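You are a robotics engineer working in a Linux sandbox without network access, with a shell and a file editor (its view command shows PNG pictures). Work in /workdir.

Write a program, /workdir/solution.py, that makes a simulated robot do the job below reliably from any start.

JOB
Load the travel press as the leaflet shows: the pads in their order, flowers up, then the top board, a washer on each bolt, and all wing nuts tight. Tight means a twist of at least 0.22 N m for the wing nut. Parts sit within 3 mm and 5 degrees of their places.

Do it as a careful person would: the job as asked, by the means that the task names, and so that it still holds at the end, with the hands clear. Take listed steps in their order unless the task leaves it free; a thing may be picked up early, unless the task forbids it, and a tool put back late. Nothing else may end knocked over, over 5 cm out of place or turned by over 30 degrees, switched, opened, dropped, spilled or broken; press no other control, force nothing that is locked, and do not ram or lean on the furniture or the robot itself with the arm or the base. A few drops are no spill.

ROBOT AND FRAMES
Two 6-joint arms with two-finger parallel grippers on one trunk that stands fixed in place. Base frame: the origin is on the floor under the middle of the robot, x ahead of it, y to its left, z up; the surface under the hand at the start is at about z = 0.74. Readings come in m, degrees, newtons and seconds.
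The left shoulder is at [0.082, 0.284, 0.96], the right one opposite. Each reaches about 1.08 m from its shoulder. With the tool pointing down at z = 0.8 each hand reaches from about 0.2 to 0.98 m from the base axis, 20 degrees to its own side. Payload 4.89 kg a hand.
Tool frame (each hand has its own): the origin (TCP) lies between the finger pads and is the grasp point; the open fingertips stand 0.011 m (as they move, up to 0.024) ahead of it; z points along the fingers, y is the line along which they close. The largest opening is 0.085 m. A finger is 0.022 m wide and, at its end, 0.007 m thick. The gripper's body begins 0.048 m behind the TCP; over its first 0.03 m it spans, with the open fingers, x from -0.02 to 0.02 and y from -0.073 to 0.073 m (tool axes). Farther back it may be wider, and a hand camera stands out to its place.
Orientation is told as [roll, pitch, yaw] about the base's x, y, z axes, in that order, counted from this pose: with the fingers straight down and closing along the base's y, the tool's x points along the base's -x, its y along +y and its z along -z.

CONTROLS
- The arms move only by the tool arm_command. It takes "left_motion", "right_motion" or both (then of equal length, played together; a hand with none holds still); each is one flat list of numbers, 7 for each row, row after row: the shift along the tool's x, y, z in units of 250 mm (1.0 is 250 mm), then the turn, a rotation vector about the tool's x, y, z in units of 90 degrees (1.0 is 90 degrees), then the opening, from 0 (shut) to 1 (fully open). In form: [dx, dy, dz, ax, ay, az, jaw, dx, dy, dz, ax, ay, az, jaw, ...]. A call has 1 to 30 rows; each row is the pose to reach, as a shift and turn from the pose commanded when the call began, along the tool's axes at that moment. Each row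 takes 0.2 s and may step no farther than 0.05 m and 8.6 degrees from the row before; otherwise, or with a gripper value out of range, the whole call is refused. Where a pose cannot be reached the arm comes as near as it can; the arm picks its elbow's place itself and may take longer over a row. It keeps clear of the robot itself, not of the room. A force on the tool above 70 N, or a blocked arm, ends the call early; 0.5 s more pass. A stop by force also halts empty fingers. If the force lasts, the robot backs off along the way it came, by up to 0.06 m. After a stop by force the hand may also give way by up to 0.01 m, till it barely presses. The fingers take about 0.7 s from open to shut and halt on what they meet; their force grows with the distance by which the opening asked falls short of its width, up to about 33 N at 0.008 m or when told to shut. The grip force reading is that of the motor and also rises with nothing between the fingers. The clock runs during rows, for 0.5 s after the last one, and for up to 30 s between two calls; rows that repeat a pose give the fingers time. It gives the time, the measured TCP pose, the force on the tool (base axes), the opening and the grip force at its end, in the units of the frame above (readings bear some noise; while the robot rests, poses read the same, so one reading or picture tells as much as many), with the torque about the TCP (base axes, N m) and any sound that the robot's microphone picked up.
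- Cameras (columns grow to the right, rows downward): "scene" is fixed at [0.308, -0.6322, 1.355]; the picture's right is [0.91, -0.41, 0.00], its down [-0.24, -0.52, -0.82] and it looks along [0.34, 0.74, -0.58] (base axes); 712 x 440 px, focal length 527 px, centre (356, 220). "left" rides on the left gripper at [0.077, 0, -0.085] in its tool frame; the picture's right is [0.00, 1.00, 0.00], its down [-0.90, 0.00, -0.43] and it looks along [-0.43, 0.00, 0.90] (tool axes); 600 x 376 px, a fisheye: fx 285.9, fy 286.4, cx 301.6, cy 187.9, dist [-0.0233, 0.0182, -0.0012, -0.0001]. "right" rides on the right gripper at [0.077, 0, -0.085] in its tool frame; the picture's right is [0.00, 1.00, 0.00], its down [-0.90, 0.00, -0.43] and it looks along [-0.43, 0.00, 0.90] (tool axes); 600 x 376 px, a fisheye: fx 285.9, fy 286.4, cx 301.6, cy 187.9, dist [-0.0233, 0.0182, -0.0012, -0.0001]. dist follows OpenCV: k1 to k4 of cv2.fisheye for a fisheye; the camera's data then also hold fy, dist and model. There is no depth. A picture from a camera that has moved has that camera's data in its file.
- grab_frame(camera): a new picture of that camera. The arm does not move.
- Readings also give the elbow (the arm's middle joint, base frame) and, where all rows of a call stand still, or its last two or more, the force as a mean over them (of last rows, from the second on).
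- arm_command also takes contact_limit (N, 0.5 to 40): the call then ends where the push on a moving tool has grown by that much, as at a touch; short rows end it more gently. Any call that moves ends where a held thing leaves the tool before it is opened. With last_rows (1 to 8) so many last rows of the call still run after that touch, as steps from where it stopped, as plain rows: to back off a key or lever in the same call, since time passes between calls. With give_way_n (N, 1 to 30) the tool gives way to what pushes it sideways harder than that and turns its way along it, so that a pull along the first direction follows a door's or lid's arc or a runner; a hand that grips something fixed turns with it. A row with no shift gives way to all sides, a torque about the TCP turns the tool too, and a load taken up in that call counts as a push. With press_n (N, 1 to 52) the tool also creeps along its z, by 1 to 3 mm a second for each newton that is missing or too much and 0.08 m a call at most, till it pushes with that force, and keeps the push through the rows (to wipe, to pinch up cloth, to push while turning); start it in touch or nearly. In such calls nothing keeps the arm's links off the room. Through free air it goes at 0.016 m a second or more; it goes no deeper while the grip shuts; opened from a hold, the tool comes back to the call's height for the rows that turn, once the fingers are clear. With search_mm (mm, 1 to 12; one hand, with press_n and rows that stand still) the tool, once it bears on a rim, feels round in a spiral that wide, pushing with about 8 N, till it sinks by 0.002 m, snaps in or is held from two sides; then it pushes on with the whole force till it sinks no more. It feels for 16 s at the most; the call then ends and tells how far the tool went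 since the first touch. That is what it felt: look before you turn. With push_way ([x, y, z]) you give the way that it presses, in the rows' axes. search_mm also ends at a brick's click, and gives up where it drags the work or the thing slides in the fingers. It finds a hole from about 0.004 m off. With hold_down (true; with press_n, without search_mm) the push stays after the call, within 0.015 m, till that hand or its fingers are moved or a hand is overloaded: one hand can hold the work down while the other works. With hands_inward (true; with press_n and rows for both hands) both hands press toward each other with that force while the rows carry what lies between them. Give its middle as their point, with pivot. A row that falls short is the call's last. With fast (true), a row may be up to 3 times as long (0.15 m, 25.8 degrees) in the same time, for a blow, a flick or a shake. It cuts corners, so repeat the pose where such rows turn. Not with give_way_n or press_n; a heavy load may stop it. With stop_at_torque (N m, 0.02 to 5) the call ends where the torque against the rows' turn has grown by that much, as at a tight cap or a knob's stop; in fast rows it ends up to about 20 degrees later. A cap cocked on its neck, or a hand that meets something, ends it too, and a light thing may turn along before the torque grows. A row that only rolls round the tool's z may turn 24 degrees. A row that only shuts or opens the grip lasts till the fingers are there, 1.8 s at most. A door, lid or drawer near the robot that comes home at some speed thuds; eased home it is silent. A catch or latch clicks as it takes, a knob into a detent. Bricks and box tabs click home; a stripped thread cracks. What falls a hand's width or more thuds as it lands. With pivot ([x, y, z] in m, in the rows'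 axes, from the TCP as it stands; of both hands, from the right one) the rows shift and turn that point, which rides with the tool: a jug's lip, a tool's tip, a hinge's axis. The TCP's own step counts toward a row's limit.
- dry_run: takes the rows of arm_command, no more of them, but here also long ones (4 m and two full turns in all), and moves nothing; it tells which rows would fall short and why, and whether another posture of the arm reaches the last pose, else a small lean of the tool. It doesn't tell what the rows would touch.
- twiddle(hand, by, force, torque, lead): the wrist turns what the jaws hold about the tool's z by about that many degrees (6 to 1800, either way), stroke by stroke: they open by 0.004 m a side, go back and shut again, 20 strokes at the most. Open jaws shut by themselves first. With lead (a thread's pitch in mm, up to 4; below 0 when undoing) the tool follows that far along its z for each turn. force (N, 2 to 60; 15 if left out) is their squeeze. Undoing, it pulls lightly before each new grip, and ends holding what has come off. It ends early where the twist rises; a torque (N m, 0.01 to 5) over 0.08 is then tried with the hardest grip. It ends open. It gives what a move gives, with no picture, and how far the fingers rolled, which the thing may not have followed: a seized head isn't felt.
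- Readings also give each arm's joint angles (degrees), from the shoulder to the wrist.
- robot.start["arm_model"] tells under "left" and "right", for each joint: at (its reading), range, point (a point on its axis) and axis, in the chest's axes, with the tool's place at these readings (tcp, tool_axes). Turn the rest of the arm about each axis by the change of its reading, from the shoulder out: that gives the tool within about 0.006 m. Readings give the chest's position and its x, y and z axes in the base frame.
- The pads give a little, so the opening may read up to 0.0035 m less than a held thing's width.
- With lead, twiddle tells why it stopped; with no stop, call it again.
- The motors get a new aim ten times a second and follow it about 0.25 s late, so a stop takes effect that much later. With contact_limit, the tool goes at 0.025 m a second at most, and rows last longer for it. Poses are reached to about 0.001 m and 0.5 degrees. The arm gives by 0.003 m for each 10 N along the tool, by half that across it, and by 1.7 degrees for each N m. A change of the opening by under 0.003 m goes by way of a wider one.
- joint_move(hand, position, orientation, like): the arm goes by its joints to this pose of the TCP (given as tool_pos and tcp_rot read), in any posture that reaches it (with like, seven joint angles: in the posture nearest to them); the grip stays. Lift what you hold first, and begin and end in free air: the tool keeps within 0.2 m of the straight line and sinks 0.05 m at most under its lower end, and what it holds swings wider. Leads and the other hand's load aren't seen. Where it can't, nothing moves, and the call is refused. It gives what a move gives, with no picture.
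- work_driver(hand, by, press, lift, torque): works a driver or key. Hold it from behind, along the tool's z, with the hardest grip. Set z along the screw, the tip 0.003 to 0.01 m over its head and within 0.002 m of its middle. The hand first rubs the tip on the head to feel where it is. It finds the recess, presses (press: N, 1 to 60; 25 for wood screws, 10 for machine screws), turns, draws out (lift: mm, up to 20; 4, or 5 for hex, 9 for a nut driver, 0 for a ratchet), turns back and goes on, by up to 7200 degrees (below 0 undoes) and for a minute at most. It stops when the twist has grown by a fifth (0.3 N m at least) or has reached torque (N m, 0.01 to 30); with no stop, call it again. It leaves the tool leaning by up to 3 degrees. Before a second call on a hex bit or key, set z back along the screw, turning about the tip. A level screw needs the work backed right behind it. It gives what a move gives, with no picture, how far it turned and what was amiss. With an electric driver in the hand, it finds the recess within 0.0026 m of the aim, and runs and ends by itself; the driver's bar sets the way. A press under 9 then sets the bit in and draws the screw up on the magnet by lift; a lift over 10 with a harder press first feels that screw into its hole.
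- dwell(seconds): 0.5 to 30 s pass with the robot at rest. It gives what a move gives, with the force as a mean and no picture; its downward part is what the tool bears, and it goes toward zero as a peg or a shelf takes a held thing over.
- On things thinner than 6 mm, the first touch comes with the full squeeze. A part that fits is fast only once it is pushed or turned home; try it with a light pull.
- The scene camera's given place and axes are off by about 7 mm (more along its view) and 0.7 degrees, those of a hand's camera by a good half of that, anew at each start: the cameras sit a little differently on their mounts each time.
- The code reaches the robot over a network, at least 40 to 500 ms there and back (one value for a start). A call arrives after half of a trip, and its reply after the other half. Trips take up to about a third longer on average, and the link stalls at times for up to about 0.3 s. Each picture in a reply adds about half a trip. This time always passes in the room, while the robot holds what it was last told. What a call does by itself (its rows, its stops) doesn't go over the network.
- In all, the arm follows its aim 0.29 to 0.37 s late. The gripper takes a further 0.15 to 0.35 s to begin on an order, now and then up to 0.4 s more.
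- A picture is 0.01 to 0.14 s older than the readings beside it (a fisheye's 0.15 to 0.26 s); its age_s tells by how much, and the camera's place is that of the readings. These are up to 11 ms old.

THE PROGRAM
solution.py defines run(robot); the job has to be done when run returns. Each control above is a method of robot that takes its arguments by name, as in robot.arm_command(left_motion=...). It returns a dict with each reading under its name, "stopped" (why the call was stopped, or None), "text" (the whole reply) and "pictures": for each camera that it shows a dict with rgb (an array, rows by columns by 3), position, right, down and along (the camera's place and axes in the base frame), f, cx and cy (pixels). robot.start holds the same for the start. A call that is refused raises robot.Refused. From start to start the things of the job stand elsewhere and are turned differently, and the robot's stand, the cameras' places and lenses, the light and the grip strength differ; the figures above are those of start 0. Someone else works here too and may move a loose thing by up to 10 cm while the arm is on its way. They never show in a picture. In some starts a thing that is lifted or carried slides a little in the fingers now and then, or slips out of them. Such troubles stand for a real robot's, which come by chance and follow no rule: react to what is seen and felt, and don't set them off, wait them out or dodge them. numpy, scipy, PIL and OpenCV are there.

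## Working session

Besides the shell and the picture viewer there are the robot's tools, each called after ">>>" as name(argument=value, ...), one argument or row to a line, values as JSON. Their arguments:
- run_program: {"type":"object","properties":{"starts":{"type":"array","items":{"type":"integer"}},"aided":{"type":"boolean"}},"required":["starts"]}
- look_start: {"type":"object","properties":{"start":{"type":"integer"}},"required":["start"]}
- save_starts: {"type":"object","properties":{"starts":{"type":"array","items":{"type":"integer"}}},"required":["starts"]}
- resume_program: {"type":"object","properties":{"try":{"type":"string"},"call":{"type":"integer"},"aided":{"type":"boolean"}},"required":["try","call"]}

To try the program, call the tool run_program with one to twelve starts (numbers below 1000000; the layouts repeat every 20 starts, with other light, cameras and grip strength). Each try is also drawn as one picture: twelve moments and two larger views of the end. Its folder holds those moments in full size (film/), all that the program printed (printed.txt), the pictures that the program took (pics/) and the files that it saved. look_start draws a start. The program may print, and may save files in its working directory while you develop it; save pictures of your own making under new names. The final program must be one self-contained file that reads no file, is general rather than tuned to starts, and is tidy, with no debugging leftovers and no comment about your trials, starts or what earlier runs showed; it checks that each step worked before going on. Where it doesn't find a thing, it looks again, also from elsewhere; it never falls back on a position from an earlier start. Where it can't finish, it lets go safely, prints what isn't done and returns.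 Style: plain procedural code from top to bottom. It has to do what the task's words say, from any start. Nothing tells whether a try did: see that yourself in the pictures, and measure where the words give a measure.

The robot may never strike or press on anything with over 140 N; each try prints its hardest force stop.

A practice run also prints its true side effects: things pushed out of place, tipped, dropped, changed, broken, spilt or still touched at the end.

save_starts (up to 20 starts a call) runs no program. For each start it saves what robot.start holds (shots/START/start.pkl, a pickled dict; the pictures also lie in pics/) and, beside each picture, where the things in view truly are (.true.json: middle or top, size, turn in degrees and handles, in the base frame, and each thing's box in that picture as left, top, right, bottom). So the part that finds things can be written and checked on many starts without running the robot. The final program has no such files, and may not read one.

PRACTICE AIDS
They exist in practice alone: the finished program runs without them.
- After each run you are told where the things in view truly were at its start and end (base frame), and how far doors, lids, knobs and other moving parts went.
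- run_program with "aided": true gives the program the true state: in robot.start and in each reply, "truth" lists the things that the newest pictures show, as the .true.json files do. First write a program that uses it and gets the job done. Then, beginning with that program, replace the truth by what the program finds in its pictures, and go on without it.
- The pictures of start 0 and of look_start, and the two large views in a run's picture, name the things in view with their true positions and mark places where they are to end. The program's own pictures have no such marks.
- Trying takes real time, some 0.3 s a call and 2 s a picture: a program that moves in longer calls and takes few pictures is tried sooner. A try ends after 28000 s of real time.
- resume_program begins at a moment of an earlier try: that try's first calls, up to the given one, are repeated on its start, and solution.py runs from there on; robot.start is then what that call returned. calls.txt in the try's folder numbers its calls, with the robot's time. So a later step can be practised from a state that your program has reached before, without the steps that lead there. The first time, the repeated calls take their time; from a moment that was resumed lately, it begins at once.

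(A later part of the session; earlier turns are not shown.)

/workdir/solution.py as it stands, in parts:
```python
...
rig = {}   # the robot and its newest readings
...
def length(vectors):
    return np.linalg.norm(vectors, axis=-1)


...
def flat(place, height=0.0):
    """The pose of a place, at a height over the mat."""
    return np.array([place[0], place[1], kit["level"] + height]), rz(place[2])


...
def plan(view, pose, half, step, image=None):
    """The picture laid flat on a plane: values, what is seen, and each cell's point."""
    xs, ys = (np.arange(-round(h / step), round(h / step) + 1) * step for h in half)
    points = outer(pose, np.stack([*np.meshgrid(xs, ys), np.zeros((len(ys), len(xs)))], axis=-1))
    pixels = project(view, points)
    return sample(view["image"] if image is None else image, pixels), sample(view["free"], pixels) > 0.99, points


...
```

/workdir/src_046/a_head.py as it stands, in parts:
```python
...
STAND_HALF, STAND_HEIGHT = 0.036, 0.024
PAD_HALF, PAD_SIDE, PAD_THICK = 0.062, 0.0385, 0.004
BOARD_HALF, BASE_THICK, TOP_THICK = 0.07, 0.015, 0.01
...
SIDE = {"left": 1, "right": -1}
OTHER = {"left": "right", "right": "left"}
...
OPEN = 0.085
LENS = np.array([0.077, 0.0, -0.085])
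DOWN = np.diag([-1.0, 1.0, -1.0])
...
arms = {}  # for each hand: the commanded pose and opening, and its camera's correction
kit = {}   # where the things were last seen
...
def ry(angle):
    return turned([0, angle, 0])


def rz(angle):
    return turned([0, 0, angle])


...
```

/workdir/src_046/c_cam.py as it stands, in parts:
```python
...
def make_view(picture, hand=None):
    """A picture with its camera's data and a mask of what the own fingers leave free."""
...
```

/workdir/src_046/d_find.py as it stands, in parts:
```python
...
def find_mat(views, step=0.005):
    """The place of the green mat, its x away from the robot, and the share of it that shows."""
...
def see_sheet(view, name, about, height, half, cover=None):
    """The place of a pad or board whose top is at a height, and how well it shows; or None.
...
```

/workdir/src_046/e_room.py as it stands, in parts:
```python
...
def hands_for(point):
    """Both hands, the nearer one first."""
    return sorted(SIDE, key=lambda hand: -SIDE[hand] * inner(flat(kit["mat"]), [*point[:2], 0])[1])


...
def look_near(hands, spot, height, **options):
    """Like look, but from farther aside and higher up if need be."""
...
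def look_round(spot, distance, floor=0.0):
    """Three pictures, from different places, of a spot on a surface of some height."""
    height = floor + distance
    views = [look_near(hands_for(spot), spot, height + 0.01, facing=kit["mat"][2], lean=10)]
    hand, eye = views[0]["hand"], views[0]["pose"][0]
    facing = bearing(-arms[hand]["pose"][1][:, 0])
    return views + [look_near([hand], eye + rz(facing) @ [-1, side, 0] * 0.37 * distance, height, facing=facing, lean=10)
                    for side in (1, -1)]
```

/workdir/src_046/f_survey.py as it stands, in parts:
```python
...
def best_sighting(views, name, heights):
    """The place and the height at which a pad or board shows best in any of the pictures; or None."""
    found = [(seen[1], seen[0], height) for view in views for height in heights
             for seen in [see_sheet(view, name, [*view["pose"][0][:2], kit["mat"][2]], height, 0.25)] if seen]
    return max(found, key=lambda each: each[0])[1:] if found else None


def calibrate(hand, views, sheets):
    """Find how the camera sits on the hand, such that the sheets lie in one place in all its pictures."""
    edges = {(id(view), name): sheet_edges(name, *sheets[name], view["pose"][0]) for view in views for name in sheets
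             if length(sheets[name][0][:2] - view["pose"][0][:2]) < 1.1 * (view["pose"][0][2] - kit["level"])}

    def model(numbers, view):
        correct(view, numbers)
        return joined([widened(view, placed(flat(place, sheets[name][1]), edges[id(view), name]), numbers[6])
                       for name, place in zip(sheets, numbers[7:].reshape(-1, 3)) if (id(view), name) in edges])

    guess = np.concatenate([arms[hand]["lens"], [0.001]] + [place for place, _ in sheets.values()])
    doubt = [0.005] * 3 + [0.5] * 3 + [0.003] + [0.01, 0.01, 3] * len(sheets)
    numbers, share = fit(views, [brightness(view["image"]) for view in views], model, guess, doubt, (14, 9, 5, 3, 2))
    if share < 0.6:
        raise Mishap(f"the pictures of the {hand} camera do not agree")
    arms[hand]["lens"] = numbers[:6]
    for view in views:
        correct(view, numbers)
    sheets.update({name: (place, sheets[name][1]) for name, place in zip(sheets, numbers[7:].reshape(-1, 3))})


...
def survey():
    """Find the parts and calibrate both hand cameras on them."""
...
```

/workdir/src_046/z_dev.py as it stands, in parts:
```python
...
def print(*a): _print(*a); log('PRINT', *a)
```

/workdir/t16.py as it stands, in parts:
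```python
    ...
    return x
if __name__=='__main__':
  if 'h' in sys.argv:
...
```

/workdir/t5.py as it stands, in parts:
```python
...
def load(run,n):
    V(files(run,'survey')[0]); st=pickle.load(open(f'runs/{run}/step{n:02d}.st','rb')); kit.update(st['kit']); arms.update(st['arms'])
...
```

```bash
cd /workdir && python pm.py 046_start413 16 17 18 19 20 23 && cp v/pm.png v/p413.png && python pm.py 046_start418 165 166 167 168 169 170 && cp v/pm.png v/p418.png; ls runs/046_start413 runs/046_start413/film; cat runs/046_start413/pics/094_left.json | tr -d ' \n'; echo; cat src/c_cam.py | head -80; sed -n 128,193p src/d_find.py; sed -n 357,371p src/h_parts.py
```

```text
['runs/046_start413/pics/077_left.png', 'runs/046_start413/pics/082_left.png', 'runs/046_start413/pics/094_left.png', 'runs/046_start413/pics/107_left.png', 'runs/046_start413/pics/120_left.png', 'runs/046_start413/pics/159_left.png']
['runs/046_start418/pics/983_right.png', 'runs/046_start418/pics/987_right.png', 'runs/046_start418/pics/991_right.png', 'runs/046_start418/pics/995_right.png', 'runs/046_start418/pics/999_left.png', 'runs/046_start418/pics/1003_left.png']
runs/046_start413:
calls.txt
film
film.png
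pics
printed.txt
solution.py

runs/046_start413/film:
00_0s.png
01_12s.png
02_29s.png
03_41s.png
04_57s.png
05_76s.png
06_125s.png
07_192s.png
08_244s.png
09_280s.png
10_338s.png
11_388s.png
{"position":[0.6197,0.2688,0.9973],"right":[0.3436,0.9391,-0.0017],"down":[0.923,-0.3373,0.1851],"along":[0.1732,-0.0653,-0.9828],"f":285.9,"cx":301.6,"cy":187.9,"fy":286.4,"dist":[-0.0233,0.0182,-0.0012,-0.0001],"model":"fisheye","age_s":0.227}
# ---------------------------------------------------------------- pictures

def make_view(picture, hand=None):
    """A picture with its camera's data and a mask of what the own fingers leave free."""
    view = dict(picture, hand=hand, image=np.asarray(picture["rgb"], np.float32))
    view["given"] = (np.array(picture["position"], float),
                     np.array([picture["right"], picture["down"], picture["along"]], float).T)
    view["pose"] = view["given"]
    view["free"] = np.ones(view["image"].shape[:2], np.float32)
    if hand:
        view["given"] = chain(measured(hand), (LENS, ry(-25.5) @ rz(90)))
        correct(view, arms[hand]["lens"])
        rows, columns = np.indices(view["free"].shape)
        view["free"][np.hypot(columns - view["cx"], rows - view["cy"]) > 1.02 * view["f"]] = 0
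        for each in SIDE:
            for piece in gripper_pieces(opening(each))[:6 if each == hand else None]:
                points = outer(measured(each), piece)
                if inner(view["pose"], points)[:, 2].min() > 0:
                    cv2.fillConvexPoly(view["free"], cv2.convexHull(project(view, points).astype(np.int32)), 0)
    return view


def correct(view, lens):
    view["pose"] = outer(view["given"], lens[:3]), view["given"][1] @ turned(lens[3:6])


def project(view, points):
    local = inner(view["pose"], points)
    focal = np.array([view["f"], view.get("fy", view["f"])])
    if view.get("model") == "fisheye":
        off = length(local[..., :2]) + 1e-12
        angle = np.arctan2(off, local[..., 2])
        scale = angle * np.polyval([*view["dist"][::-1], 1], angle ** 2) / off
    else:
        scale = 1 / np.maximum(local[..., 2], 1e-3)
    return local[..., :2] * scale[..., None] * focal + [view["cx"], view["cy"]]


def sample(image, pixels):
    pixels = np.asarray(pixels, np.float32)
    values = cv2.remap(image, pixels.reshape(len(pixels), -1, 2), None, cv2.INTER_LINEAR)
    return values.reshape(pixels.shape[:-1] + image.shape[2:])


def plan(view, pose, half, step, image=None):
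    """The picture laid flat on a plane: values, what is seen, and each cell's point."""
    xs, ys = (np.arange(-round(h / step), round(h / step) + 1) * step for h in half)
    points = outer(pose, np.stack([*np.meshgrid(xs, ys), np.zeros((len(ys), len(xs)))], axis=-1))
    pixels = project(view, points)
    return sample(view["image"] if image is None else image, pixels), sample(view["free"], pixels) > 0.99, points


def brightness(image):
    return image @ np.float32([0.6, 0.25, 0.15])


def greenness(image):
    return (image[..., 1] - image[..., 0]) / (image[..., 1] + image[..., 0] + 10)


def is_mat(image):
    return (greenness(image) > 0.06) & (image[..., 1] > 1.03 * image[..., 2]) & (image[..., 1] > 20)


def find_edges(view, image, outline, reach):
    """The strongest step across an outline within reach pixels; in a grey image, a step down outward."""
    points, ways = outline
    pixels = project(view, points)
    along = unit(project(view, points + 0.0005 * ways) - pixels)
    normals = np.stack([-along[:, 1], along[:, 0]], axis=1)
    shifts = np.arange(-reach - 1.5, reach + 1.6, 0.5)
    lines = pixels[:, None] + shifts[:, None] * normals[:, None]
    profile = sum(sample(image, lines + k * along[:, None]) for k in (-0.8, 0, 0.8)) / 3
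    steps = profile[:, :-4] - profile[:, 4:]
    steps = length(steps) if steps.ndim == 3 else steps
    shifts = shifts[2:-2]
    best = 1 + np.argmax((steps * (1 - 0.3 * (shifts / reach) ** 2))[:, 1:-1], axis=1)
    before, peak, after = (steps[np.arange(len(best)), best + k] for k in (-1, 0, 1))
    shift = shifts[best] + np.clip(0.25 * (after - before) / np.maximum(2 * peak - before - after, 1e-6), -0.5, 0.5)
    seen = sample(view["free"], lines).min(axis=1) > 0.99
    shows = ~(in_boss | in_wing & (np.abs(rays[..., 0]) < WING_HALF - 2e-4)).any(axis=1) & (np.abs(ways @ toward) < 0.9)
    return points[shows] - UP * NUT_HEIGHT / 2, ways[shows]


def match_shape(views, shape, rots, about, half, step=0.0007, count=1):
    """Poses, level with a point and round it, at which a metal part's edges show best, as (score, pose)."""
    scores = 0
    for view in views:
        slope, points = slopes(view, (about, np.eye(3)), (half + max(0.03, 34 * step),) * 2, step)
        grain = (slope ** 2).sum(axis=-1)
        grain /= np.abs(grain) + 40
        toward, maps = unit(view["pose"][0] - about), []
        for rot in rots:
            spots, ways = (part - part[:, 2:] * toward / toward[2] for part in placed((0, rot), shape(toward @ rot)))
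            ways = unit(ways)
            maps.append(correlate(grain, spots[:, :2] / step, (1j * ways[:, 0] - ways[:, 1]) ** 2))
        scores = scores + np.array(maps) / len(views)
    scores[:, np.abs(points - about).max(axis=-1) > half] = -1
    return [(score, (points[cell], rots[which])) for score, which, cell in peaks(scores, count, 0.015 / step)]


def fit_shape(views, shape, pose, doubt, reaches=(3, 2, 1.5)):
    """Lay a metal part's edges on those in the pictures; the doubt is told in the part's own axes."""
    edges = {id(view): shape(unit(inner(pose, view["pose"][0]))) for view in views}

    def moved(numbers):
        return outer(pose, numbers[:3]), pose[1] @ turned(numbers[3:])

    numbers, share = fit(views, [view["image"] for view in views], lambda n, view: placed(moved(n), edges[id(view)]),
                         np.zeros(6), doubt, reaches)
    return moved(numbers), share


def see_shape(views, shape, about, guesses):
    """How well a loose part shows near a point, and its pose; each guess is some rotations and a height."""
    def refined(pose):
        pose = fit_shape(views, shape, pose, [0.002] * 3 + [6] * 3)[0]
        return match_shape(views, shape, [pose[1]], pose[0], 1e-4)[0]

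    found = [match_shape(views, shape, rots, flat([*about[:2], 0], height)[0], 0.018)[0] for rots, height in guesses]
    return max((refined(pose) for _, pose in sorted(found, key=lambda each: -each[0])[:3]), key=lambda each: each[0])


def see_fallen(views, name, about):
    """The pose of the face of a pad or the top board that lies or leans within 4 cm of a point; or None."""
    def edges(toward):
        return PAD_EDGE if name in PAD_ORDER else BOARD_EDGE

    leans = [np.eye(3)] + [turned(rz(way)[:, 0] * tilt) for way in range(0, 360, 45) for tilt in (12, 24, 36)]
    rots = [rz(kit["mat"][2]) @ lean @ rz(yaw) for lean in leans for yaw in range(-42, 45, 6)]
    found = [match_shape(views, edges, rots, flat([*about[:2], 0], height)[0], 0.04, 0.003)[0] for height in (0.012, 0.028, 0.044, 0.06)]
    found = [fit_shape(views, edges, pose, [0.004] * 3 + [6] * 3, (6, 4, 3, 2)) for score, pose in found if score > 0.4
             and any(sheet_name(view, pose, name in PAD_ORDER) == name for view in views)]
    face, share = max(found, key=lambda each: each[1], default=(None, 0))
    return face if share > 0.6 else None


def see_nut(views, about):
    standing = [rz(yaw) for yaw in range(0, 180, 4)]
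    leaning = [rz(yaw) @ lean for yaw in range(0, 360, 10) for lean in (rx(20), rx(42), ry(25), ry(48))]
    lying = [rz(yaw) @ ry(92) @ rz(roll) for yaw in range(0, 360, 10) for roll in (-17, 17)]
    toppled = [rz(yaw) @ ry(118) for yaw in range(0, 360, 8)]
    ways = [(standing, NUT_HEIGHT / 2), (leaning, 0.0125), (lying, 0.0072), (toppled, 0.006)]
    return see_shape(views, nut_edges, about, [(rots, floor + height) for floor in floors(about) for rots, height in ways])


def take_nut():
    """Lift the next nut by its wing tips, after standing it up if need be. Gives the hand and the nut's place in it."""
    for _ in range(5):
        nut = locate_part("nuts", see_nut, 0.38)
        floor = floor_under(nut)
        grips = [grip_at(nut[0], bearing(nut[1][:, 1]) + flip, 0, floor + low, NUT_SPAN) for low in (0.006, 0.0105) for flip in (90, -90)]
        for hand in hands_for(nut[0]) if tilt_of(nut[1]) < 8 else []:
            for pose in sorted(grips, key=lambda pose: pose[0][2] + 1e-5 * strain(hand, pose)):
                if clearance(hand, pose, NUT_SPAN + 0.01) > 0 and allowed(hand, way_to(hand, pose)):
                    shut = pick_up(hand, pose, NUT_SPAN + 0.01, NUT_SPAN)
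                    return hand, inner(shut, [*nut[0][:2], floor + NUT_HEIGHT / 2]) * [1, 0, 1]
        stand_nut(nut)
    raise Mishap("the nut does not stand up")
```

View /workdir/v/p413.png

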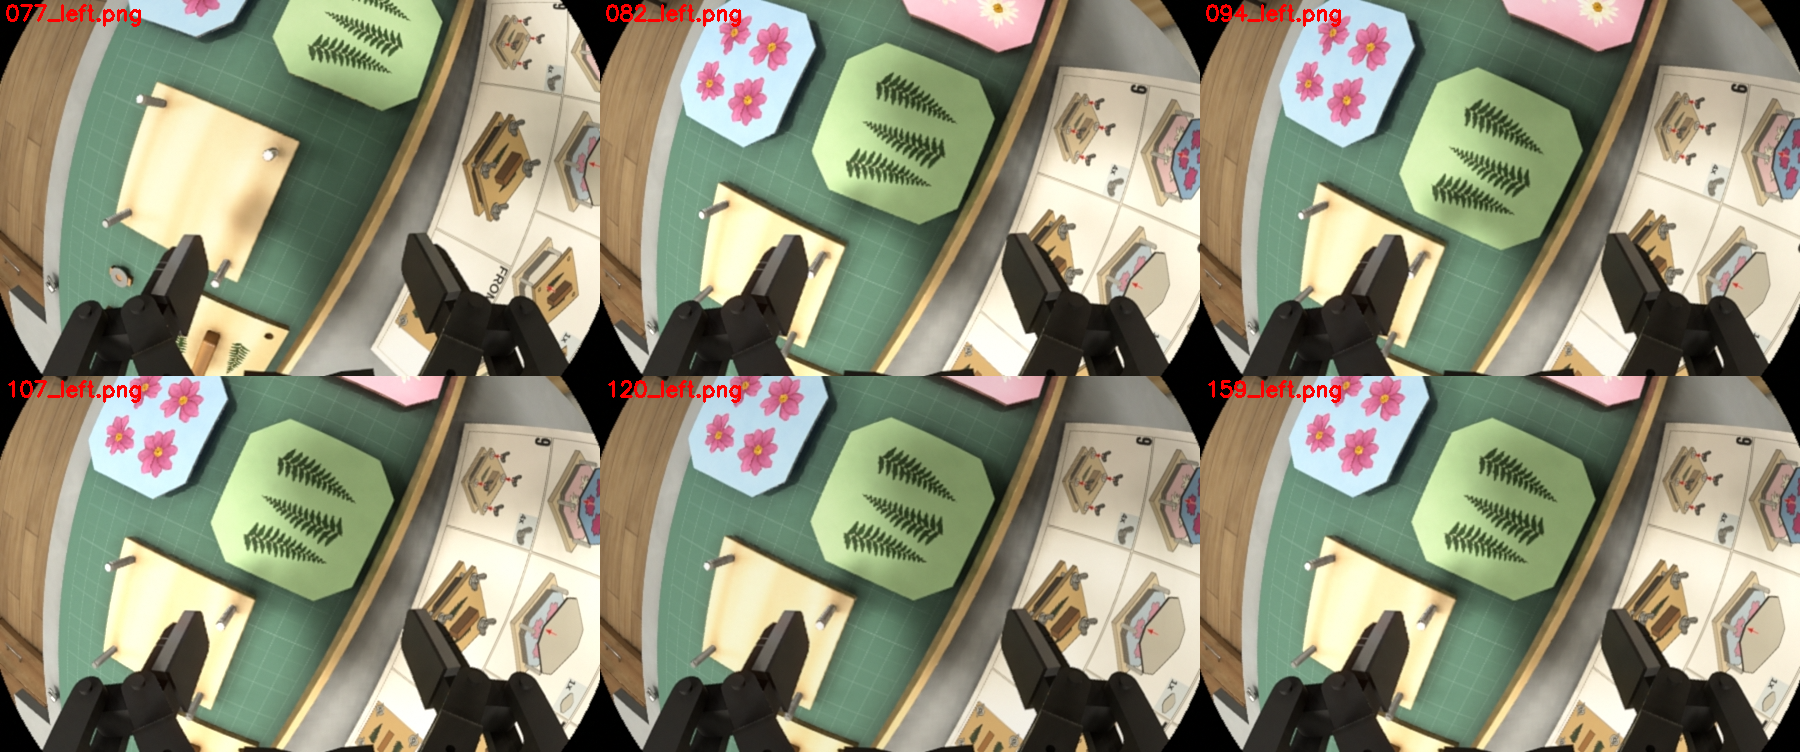

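View /workdir/v/p418.png

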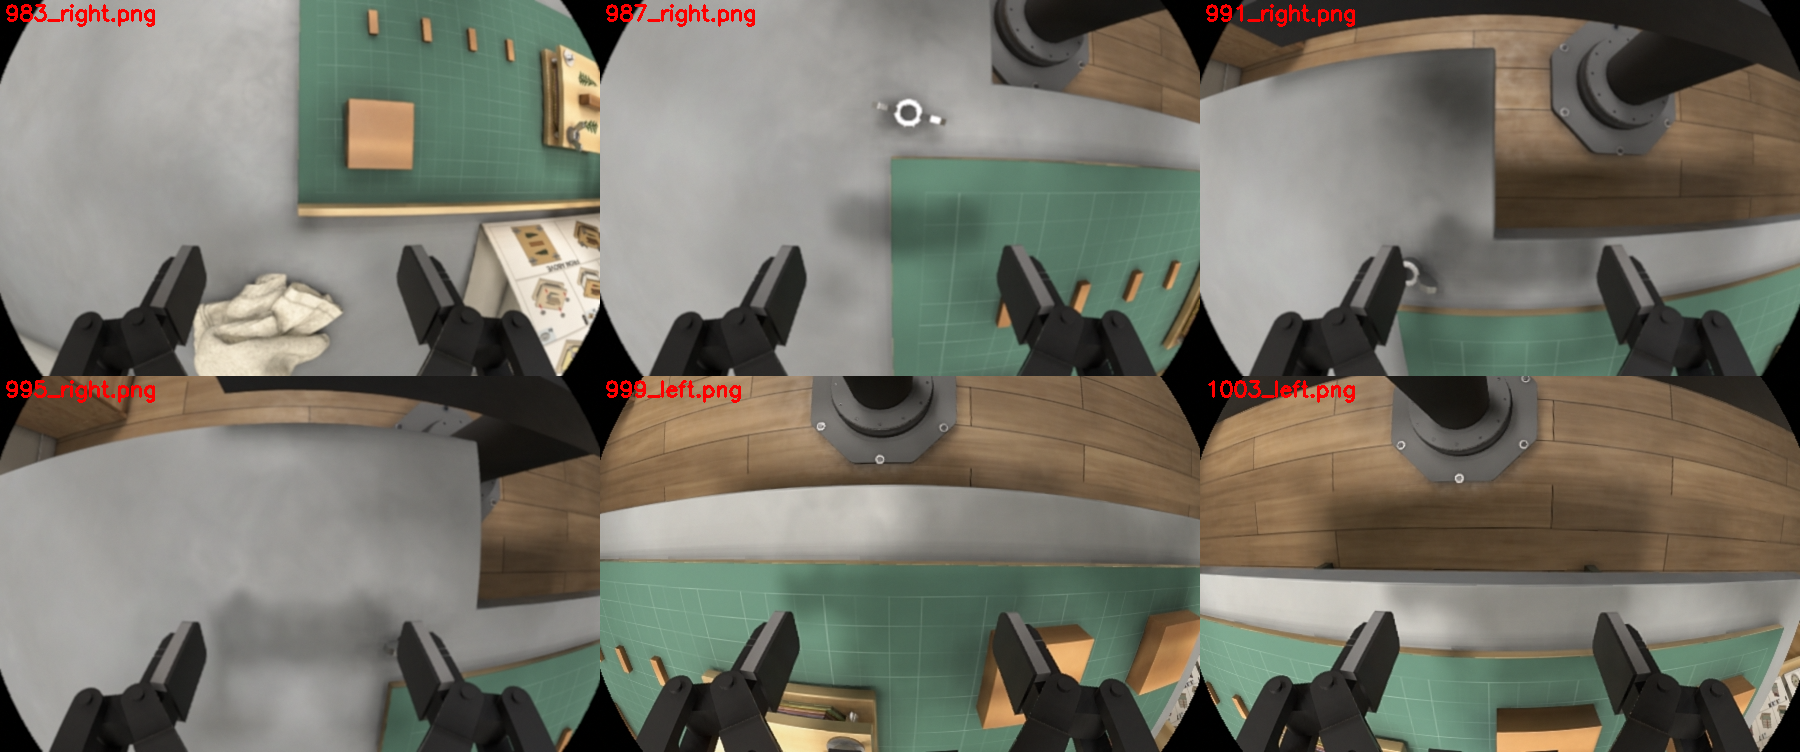

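```bash
cd /workdir && cat > r1.py <<'E'
exec(open('off.py').read())
import json,os
from scipy.spatial.transform import Rotation as R_
def pics(run): return sorted(glob.glob(f'runs/{run}/pics/*.png'),key=lambda f:int(f.split('/')[-1].split('_')[0]))
tools={'left':(np.array([.3,.6,1.2]),DOWN),'right':(np.array([.3,-.6,1.2]),DOWN)}
def measured(h): return tools[h]
def opening(h): return OPEN
def P(f):
    d=json.load(open(f[:-4]+'.json')); d['rgb']=cv2.imread(f)[...,::-1]; cam=f[:-4].split('_')[-1]
    if cam=='scene': return make_view(d)
    rot=R_.from_matrix(np.array([d['right'],d['down'],d['along']]).T).as_matrix()@(ry(-25.5)@rz(90)).T
    tools[cam]=(np.array(d['position'])-rot@LENS,rot); tools[OTHER[cam]]=(np.array([.3,.6*SIDE[OTHER[cam]],1.5]),DOWN)
    v=make_view(d,cam); v['file']=f; return v
def replay_survey(run):
    global overview,locate_mat
    fs=pics(run); it=iter(fs[4:])
    def locate_mat():
        kit['mat'],s=find_mat([P(fs[3])]+[P(f) for f in fs[:3] if 'scene' not in f]); kit['press']=kit['mat'].copy(); print('mat',kit['mat'],s)
    got=[]
    def overview(*a):
        got.append(P(next(it))); return got[-1]
    for h in SIDE: arms[h]['lens']=np.zeros(6)
    survey(); return got,it
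np.set_printoptions(precision=4)
if __name__=='__main__':
    got,it=replay_survey('046_start413')
    print(kit['mat'],kit['press']); [print(k,v) for k,v in kit['sheets'].items()]; print([arms[h]['lens'] for h in SIDE])
    for v in got:
        print(v['file'][-13:],v['pose'][0],[ (n,s) for n,h in (('green',STAND_HEIGHT+PAD_THICK),('base',BASE_THICK)) for s in [see_sheet(v,n,[*v['pose'][0][:2],kit['mat'][2]],h,.25)] if s])
    for f in it:
        v=P(f); print(f[-13:],v['pose'][0],best_sighting([v],'green',[STAND_HEIGHT+PAD_THICK,PAD_THICK]))
E
sed -n 21,85p src/d_find.py; time python r1.py
```

```text
def find_sheets(view, outline, plane, half, count, step=0.002):
    """Places on a plane where the outline of a pad or a board encloses a bright patch, as (score, place)."""
    slope, points = slopes(view, plane, (half + 0.1,) * 2, step, brightness(view["image"]))
    yaws, scores = np.arange(-45, 45, 2.5) + kit["mat"][2], []
    for yaw in yaws:
        spots, ways = placed((np.zeros(3), rz(yaw)), outline)
        scores.append(correlate(slope / (np.abs(slope) + 5), spots[:, :2] / step, 1j * ways[:, 0] - ways[:, 1]))
        scores[-1][np.abs(points - plane[0]).max(axis=-1) > half] = -1
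    return [(score, np.array([*points[cell][:2], yaws[which]])) for score, which, cell in peaks(scores, count, 0.06 / step)]


def sheet_name(view, face, pad):
    """Which pad or board has its face at a pose, told by its print, since glare can bleach its ground."""
    values, seen, points = plan(view, face, (0.058, 0.058), 0.002)
    radius = length(points - face[0])
    rim, middle = seen & (radius > 0.053) & (radius < 0.066), seen & (radius < 0.045)
    if rim.sum() < 100 or middle.sum() < 600:
        return None
    ground = np.median(values[rim], axis=0) + 1
    values = np.where(seen[..., None], values + 1, ground)
    dots, blots = (1 - (values / cv2.morphologyEx(values, cv2.MORPH_CLOSE, np.ones((size, size))))[middle] for size in (7, 21))
    marks = np.argsort(blots[:, 1])[-len(blots) // 8:]
    red, green, blue = values[middle][marks].mean(axis=0)
    darkness, redness = min(blots[marks, 1].mean(), 1 - green / ground[1]), 3 * (red - green) / (red + green + blue)
    if not pad:
        return "top" if darkness > 0.28 else "base"
    if darkness > 0.25 and redness < -0.06:
        return "green"
    if darkness > 0.35 and redness > 0.17:
        return "yellow" if ground[2] < 0.94 * ground[1] else "blue"
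    return "pink" if (dots[:, 2] - dots[:, 0] > 0.3).sum() > 3 else "white"


def sheet_edges(name, place, height, eye):
    """The top edges of a pad or board that stand against the ground as seen from an eye, in its own axes."""
    points, ways = PAD_EDGE if name in PAD_ORDER else BOARD_EDGE
    away = ((inner(flat(place, height), eye) - points) * np.cross(ways, UP)).sum(axis=1) < 0
    return points[away] - UP * (0 if name in PAD_ORDER else 0.001), ways[away]


def widened(view, outline, blur):
    """An outline as blur and glare widen it."""
    points, ways = outline
    return points + np.cross(ways, UP) * blur * length(points - view["pose"][0])[:, None], ways


def see_sheet(view, name, about, height, half, cover=None):
    """The place of a pad or board whose top is at a height, and how well it shows; or None.

    A cover is the name and the height of a pad that leaves only the board's corners bare.
    """
    for score, place in find_sheets(view, PAD_EDGE if name in PAD_ORDER else BOARD_EDGE, flat((*about[:2], 0), height), half, 6):
        shown, shown_height = cover or (name, height)
        if score > (0.25 if cover else 0.42) and sheet_name(view, flat(place, shown_height), shown in PAD_ORDER) == shown:
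            place[2] = about[2] + wrap(place[2] - about[2], 90)
            points, ways = sheet_edges(name, place, height, view["pose"][0])
            bare = np.abs(points[:, :2]).min(axis=1) >= (PAD_SIDE + 0.008 if cover else 0)
            numbers, share = fit([view], [brightness(view["image"])],
                                 lambda n, view: widened(view, placed(flat(n, height), (points[bare], ways[bare])), n[3]),
                                 [*place, 0.001], [0.003, 0.003, 2, 0.001])
            if share > (0.55 if cover or name in kit["laid"] else 0.76):
                return numbers[:3], score
    return None


mat [ 0.695  0.07  45.   ] 0.5090354084968567
[ 0.694   0.0878 44.9206] [ 0.6929  0.0866 45.07  ]
green (array([ 0.7309,  0.1811, 48.4651]), 0.028)
yellow (array([ 0.399 ,  0.2664, 41.0182]), 0.028)
pink (array([ 0.5101,  0.3776, 47.0811]), 0.028)
blue (array([ 0.506 ,  0.1562, 43.1138]), 0.028)
white (array([ 0.9829, -0.0971, 49.0247]), 0.028)
top (array([ 0.8649,  0.0111, 45.0528]), 0.01)
[array([-0.0006,  0.0018,  0.0038,  0.0554, -0.0349,  0.3075]), array([-0.0004,  0.004 , -0.0008, -0.0868,  0.1813, -0.3982])]
006_right.png [ 0.891  -0.237   1.0917] []
011_right.png [ 0.9381 -0.1045  1.0712] []
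016_right.png [ 0.7519 -0.0967  1.0806] []
021_right.png [0.8063 0.0457 1.0714] [('base', (array([ 0.693 ,  0.0866, 45.1458]), 0.722923755645752))]
026_right.png [0.7239 0.0163 0.9509] [('base', (array([ 0.6929,  0.0868, 45.1259]), 0.7647179365158081))]
031_right.png [0.7371 0.0025 0.9909] [('base', (array([ 0.6927,  0.0867, 45.066 ]), 0.7542675733566284))]
036_right.png [ 0.736  -0.0052  0.9909] [('base', (array([ 0.6928,  0.0865, 45.1421]), 0.5238994359970093))]
/041_left.png [0.3838 0.2703 1.0852] []
/046_left.png [0.5197 0.3191 1.0653] [('green', (array([ 0.6198,  0.2681, 48.0685]), 0.8715575337409973)), ('base', (array([ 0.6944,  0.0876, 45.0418]), 0.8803528547286987))]
/050_left.png [0.527  0.1279 1.0756] [('green', (array([ 0.6197,  0.2679, 47.9905]), 0.9034308195114136)), ('base', (array([ 0.6936,  0.0873, 45.0565]), 0.7143872976303101))]
/055_left.png [0.6685 0.1855 1.0655] [('green', (array([ 0.6199,  0.2679, 47.9945]), 0.9195955395698547)), ('base', (array([ 0.6943,  0.0876, 45.0614]), 0.8637211322784424))]
/062_left.png [0.6404 0.1026 0.945 ] [('green', (array([ 0.6195,  0.2686, 48.1318]), 0.4415636658668518)), ('base', (array([ 0.6941,  0.088 , 45.1129]), 0.7805547714233398))]
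/067_left.png [0.6234 0.1099 0.985 ] [('base', (array([ 0.6942,  0.0876, 45.0852]), 0.7783609628677368))]
/072_left.png [0.6249 0.1158 0.9851] [('green', (array([ 0.6196,  0.268 , 48.0483]), 0.6594437956809998)), ('base', (array([ 0.6941,  0.0877, 45.0796]), 0.8583972454071045))]
/077_left.png [0.6906 0.1899 0.9945] (array([ 0.6199,  0.2682, 48.0449]), 0.028)
/082_left.png [0.6223 0.2663 0.9946] (array([ 0.6199,  0.268 , 48.0038]), 0.028)
/094_left.png [0.6219 0.2674 0.9939] (array([ 0.6366,  0.2512, 44.6551]), 0.028)
/107_left.png [0.6377 0.2508 0.9962] (array([ 0.6367,  0.251 , 44.6205]), 0.028)
/120_left.png [0.6389 0.2501 0.995 ] (array([ 0.6365,  0.2512, 44.6259]), 0.028)
/133_left.png [0.6391 0.2502 0.9951] (array([ 0.6365,  0.2512, 44.6421]), 0.028)
/146_left.png [0.6374 0.2505 0.996 ] (array([ 0.6372,  0.2506, 44.6248]), 0.028)
/159_left.png [0.6388 0.2483 0.9956] (array([ 0.6373,  0.2505, 44.6039]), 0.028)
real	2m29.438s
user	2m35.574s
sys	0m1.388s
```

```bash
cd /workdir && python - <<'E'
def sub(f,old,new):
    s=open(f).read(); assert s.count(old)==1,(f,s.count(old)); open(f,'w').write(s.replace(old,new))
sub('src/f_survey.py','''    sheets.update({name: (place, sheets[name][1]) for name, place in zip(sheets, numbers[7:].reshape(-1, 3))})
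''','''    for (name, (before, height)), place in zip(list(sheets.items()), numbers[7:].reshape(-1, 3)):
        if hands_for(before)[0] == hand and length(place[:2] - before[:2]) < 0.02:  # the others show too little to be placed
            sheets[name] = place, height
''')
sub('src/e_room.py','''    """Three pictures, from different places, of a spot on a surface of some height."""
    height''','''    """Three pictures, from different places, of a spot on a surface of some height; if possible with no finger in the way."""
    def shows(view):
        return plan(view, flat([*spot[:2], 0], floor), (0.02, 0.02), 0.004)[1].mean() > 0.85

    height''')
sub('src/e_room.py','''    return views + [look_near([hand], eye + rz(facing) @ [-1, side, 0] * 0.37 * distance, height, facing=facing, lean=10)
                    for side in (1, -1)]
''','''    for aside in ([-1, 1, 0], [-1, -1, 0], [0.4, 1, 0], [0.4, -1, 0]):
        if sum(map(shows, views)) < 3:
            views.append(look_near([hand], eye + rz(facing) @ aside * 0.37 * distance, height, facing=facing, lean=10))
    return sorted(views, key=shows, reverse=True)[:3]
''')
E
python mk.py final; wc -l solution.py; grep -n "look_round" solution.py
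find . -maxdepth 2 -not -path './runs/*' -newermt '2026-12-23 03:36' ! -newermt '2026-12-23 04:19' -printf '%TH:%TM %p\n' | sort | tail -5
for d in runs/027_* runs/03[2356]_* runs/039_* runs/04[0136]_*; do echo $d $(stat -c '%w' $d | cut -c12-19) $(stat -c %z $d/solution.py | cut -c12-19) $(stat -c %z $d/film.png | cut -c12-19) $(tail -1 $d/calls.txt 2>/dev/null); done
find . -maxdepth 2 -not -path './runs/*' -newermt '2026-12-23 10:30' ! -newermt '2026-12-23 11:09' -printf '%TH:%TM %p\n' | sort | tail -12
cat > r2.py <<'E'
exec(open('r1.py').read().split("if __name__")[0])
spot=np.array([0.317,-0.44,0.753])
for n in (987,991,995):
    v=P(f'runs/046_start418/pics/{n}_right.png'); print(n,v['pose'][0],tools['right'][1][:,2],plan(v, flat([*spot[:2], 0], -0.009), (0.02, 0.02), 0.004)[1].mean())
E
time python r2.py; cat mk.py; cat src/z_dev.py | head -40; ls *.py
```

```text
1859 lines
unused: ['__doc__']
1858 solution.py
927:def look_round(spot, distance, floor=0.0):
1088:            views = look_round(outer(mat, [0, y, 0]), 0.3)
1476:            score, pose = see(look_round(about, 0.16, max(floors(about))), about)
1586:        shown, washer = see_washer(look_round(end, 0.16, PRESS_HEIGHT), end)
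runs/027_start41 03:38:31 03:38:31 04:18:52 892 1708.1 s arm_command
runs/032_start110 06:35:12 06:35:12 06:54:56 570 927.1 s arm_command
runs/033_start110 06:59:12 06:59:12 07:09:25 749 1275.0 s arm_command
runs/035_start110 07:13:58 07:13:58 07:24:38 640 1036.3 s arm_command
runs/036_start110 07:25:24 07:25:24 07:41:07 823 1453.5 s arm_command
runs/039_start129 10:37:43 10:37:43 10:43:56 90 180.9 s grab_frame
runs/039_start132 10:37:02 10:37:02 10:43:19 97 189.5 s grab_frame
runs/039_start206 10:37:05 10:37:05 10:42:12 59 87.1 s grab_frame
runs/039_start212 10:37:04 10:37:04 10:43:04 97 180.3 s grab_frame
runs/039_start213 10:37:47 10:37:47 10:43:55 95 201.8 s grab_frame
runs/039_start218 10:37:05 10:37:05 10:43:31 121 208.9 s arm_command
runs/040_start206 10:46:31 10:46:31 11:01:49 504 908.2 s arm_command
runs/041_start206 11:03:09 11:03:09 11:06:04 420 767.9 s arm_command
runs/043_start213 12:22:46 12:22:46 12:27:23 100 214.1 s grab_frame
runs/043_start309 12:22:44 12:22:44 12:27:34 119 200.8 s grab_frame
runs/043_start311 12:22:43 12:22:43 12:22:50
runs/043_start312 12:23:10 12:23:10 12:27:39 112 188.9 s grab_frame
runs/043_start318 12:22:45 12:22:46 12:22:51
runs/046_start400 12:34:08 12:34:08 13:32:10 894 1547.7 s arm_command
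runs/046_start402 12:31:15 12:31:15 13:30:54 1010 1782.2 s arm_command
runs/046_start403 12:32:39 12:32:39 13:35:25 927 1739.4 s arm_command
runs/046_start407 12:34:13 12:34:13 13:38:45 921 1751.9 s arm_command
runs/046_start408 12:32:53 12:32:53 13:48:43 1124 1962.5 s arm_command
runs/046_start409 12:33:59 12:33:59 13:46:54 1189 2357.6 s arm_command
runs/046_start410 12:31:24 12:31:24 13:34:48 954 1816.6 s arm_command
runs/046_start412 12:34:17 12:34:17 13:34:32 956 1697.7 s arm_command
runs/046_start413 12:32:58 12:32:58 12:48:47 138 387.7 s arm_command
runs/046_start414 12:30:56 12:30:56 13:28:50 888 1555.1 s arm_command
runs/046_start418 12:31:26 12:31:26 13:14:13 952 1565.4 s arm_command
runs/046_start432 12:33:02 12:33:02 13:41:43 941 1992.5 s arm_command
11:06 ./sol_042.py.txt
11:06 ./src_042
11:06 ./src_042/a_head.py
11:06 ./src_042/b_move.py
11:06 ./src_042/c_cam.py
11:06 ./src_042/d_find.py
11:06 ./src_042/e_room.py
11:06 ./src_042/f_survey.py
11:06 ./src_042/g_pads.py
11:06 ./src_042/h_parts.py
11:06 ./src_042/y_run.py
11:06 ./src_042/z_dev.py
987 [ 0.3177 -0.446   0.9101] [-0.1692  0.0047 -0.9856] 1.0
991 [ 0.2563 -0.3878  0.9001] [-0.3392  0.0004 -0.9407] 0.6694214876033058
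995 [ 0.2568 -0.5064  0.8995] [-0.339   0.0006 -0.9408] 0.4132231404958678
import sys,glob
# mk.py [final] | [last=N] [resume=path.st]
o=dict(a.split('=') if '=' in a else (a,1) for a in sys.argv[1:])
s=''.join(open(f).read() for f in sorted(glob.glob('/workdir/src/[a-y]_*.py')))
res=[]
for r in o['resume'].split(',') if 'resume' in o else []:
    run,n=r.split(':'); c=[l.split()[-1] for l in open(f'/workdir/runs/{run}/log.txt') if l.startswith(f'STEP {n} ')][0]
    print(run,n,'call',c); res.append(open(f'/workdir/runs/{run}/step{int(n):02d}.st','rb').read())
if 'final' not in o:
    s+=open('/workdir/src/z_dev.py').read()+f"LAST={o.get('last',99)}\nRESUME={res!r}\n"
    if 'extra' in o: s+=open(o['extra']).read()
open('/workdir/solution.py','w').write(s); compile(s,'s','exec'); print(len(s.split('\n')),'lines')
import dis,builtins,types,re
def walk(c):
    yield c
    for k in c.co_consts:
        if isinstance(k,types.CodeType): yield from walk(k)
top=compile(s,'s','exec'); known={i.argval for i in dis.get_instructions(top) if i.opname in('STORE_NAME','STORE_GLOBAL')}; used=set()
for c in walk(top):
    for i in dis.get_instructions(c):
        if i.opname in('LOAD_GLOBAL','LOAD_NAME'):
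            used.add(i.argval)
            if i.argval not in known and not hasattr(builtins,i.argval): print('UNDEFINED',i.argval,'in',c.co_name)
print('unused:',sorted(known-used-{'run','copy','traceback'}))


# ---- dev
import pickle, sys, time, traceback, copy
np.set_printoptions(precision=4, suppress=True, linewidth=220)
LOG = open('log.txt', 'w'); DEV = dict(n=0, calls=0, seen=set())
def log(*a):
    LOG.write(' '.join(str(x) for x in a) + '\n'); LOG.flush()
def where():
    f = sys._getframe(2); out = []
    while f and f.f_code.co_name not in ('run', 'attempt'):
        if f.f_code.co_name not in ('play', 'move', 'shift', 'w', 'call'): out.append(f.f_code.co_name)
        f = f.f_back
    return '/'.join(out[::-1])
_call = call
def call(control, **a):
    r = _call(control, **a); DEV['calls'] += 1
    ch = []
    for t in r.get('truth') or []:
        if 'yaw' not in t: continue
        key = (t['name'], tuple(t['centre']), t['yaw'], t['tilt'])
        if key not in DEV['seen']:
            DEV['seen'].add(key); ch.append(f"{t['name'][:5] if 'press' not in t['name'] else t['name'][13:17]}{[round(x*1000) for x in t['centre']]}{t['yaw']:.0f},{t['tilt']}".replace(' ', ''))
    w = where(); ch = '| ' + ' '.join(ch) if ch else ''
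    if control == 'grab_frame':
        DEV['n'] += 1; c = a['camera']
        name = f"s{DEV['n']:03d}_{c}_{[x for x in w.split('/') if x not in ('picture','look','look_near','overview','<listcomp>','<genexpr>')][-1]}.pkl"
        pickle.dump(dict(pic=r['pictures'][c], cam=c, r={k: v for k, v in rig.items() if k not in ('pictures', 'robot', 'truth')}, truth=r.get('truth'), kit=kit, arms=arms), open(name, 'wb'))
        log(DEV['calls'], 'PIC', name, ch)
    elif control == 'dry_run':
        if 'short' in r['text']: log(DEV['calls'], 'DRY', w, r['text'][:230].replace('\n', ' '))
    elif control != 'dwell' or ch or 'picture' not in w:
        h = DEV['h'] = 'left' if 'left_motion' in a else 'right' if 'right_motion' in a else DEV.get('h', 'right')
        ex = [l[:110] for l in r['text'].split('\n') if not l.startswith(('time_s', 'left_', 'right_', 'chest', 'left joints allow', 'right joints allow'))]
        ex = ['TOUCH' if 'force on the tool changed by as much' in l else l for l in ex]
        log(DEV['calls'], r['time_s'], w, h[0], *[str(x).replace(' ', '') for x in ([round(x * 1000, 1) for x in r[h + '_tool_pos']], r[h + '_tcp_rot'], r[h + '_force'])], 'T', r[h + '_ft_torque'][2], 'o', round(r[h + '_opening'] * 1000, 1), r[h + '_gripper_force'], ('>> ' + ' ; '.join(ex)) if ex else '', ch)
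    return r
def brief(x):
    if isinstance(x, dict): return 'view' if 'rgb' in x else {k: brief(v) for k, v in x.items()}
    if isinstance(x, (list, tuple)): return [brief(v) for v in x]
back.py
cam0.py
creep.py
creep2.py
drift.py
e1.py
e2.py
e3.py
e30.py
e31.py
e4.py
e40.py
e41.py
e42.py
e43.py
e44.py
e45.py
e46.py
e5.py
e50.py
e51.py
e52.py
e6.py
e60.py
e61.py
ed.py
ends.py
holds.py
jit.py
jumps.py
lib0.py
m.py
mk.py
mkdrop.py
mkprobe.py
mock.py
mont.py
mt.py
n1.py
n2.py
off.py
padoff.py
padyaw.py
pecks.py
pm.py
probes.py
r1.py
r2.py
seat.py
seats.py
slips.py
solution.py
t1.py
t10.py
t11.py
t12.py
t13.py
t14.py
t15.py
t16.py
t17.py
t18.py
t19.py
t2.py
t20.py
t21.py
t3.py
t4.py
t5.py
t6.py
t7.py
t8.py
t9.py
t_nut.py
t_pads.py
t_survey.py
tight.py
tr.py
w1.py
x_break.py
x_drop.py
x_p3.py
x_p4.py
x_p5.py
x_pinch.py
x_probe.py
x_second.py
real	0m0.749s
user	0m0.832s
sys	0m0.104s
```

```bash
cd /workdir && python mk.py final && cp solution.py sol_047.py.txt && cp -r src src_047 && cat >> solution.py <<'E'


import os, time
class OutOfTime(BaseException):
    pass
def _clocks():
    with open("tick", "w") as f:
        f.write("x")
    return np.array([time.monotonic(), os.stat("tick").st_mtime])
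_call, _run = call, run
def call(control, **a):
    sim, real = rig.get("time_s", 0), (_clocks() - rig["t0"]).max()
    if real > 47 * 60 or (sim > 1750 and real < 1.05 * sim):
        raise OutOfTime(f"sim {sim} real {real:.0f}")
    return _call(control, **a)
def run(robot):
    rig["t0"] = _clocks()
    try:
        _run(robot)
    except OutOfTime as e:
        print("CUT BY THE CLOCK GUARD", e, kit["laid"], kit["washered"], kit["started"], kit["twists"])
E
python -c "
import solution as s
print(s._clocks())"; rm -f tick
```

```text
1859 lines
unused: ['__doc__']
[8.11025297e+04 1.79803401e+09]
```

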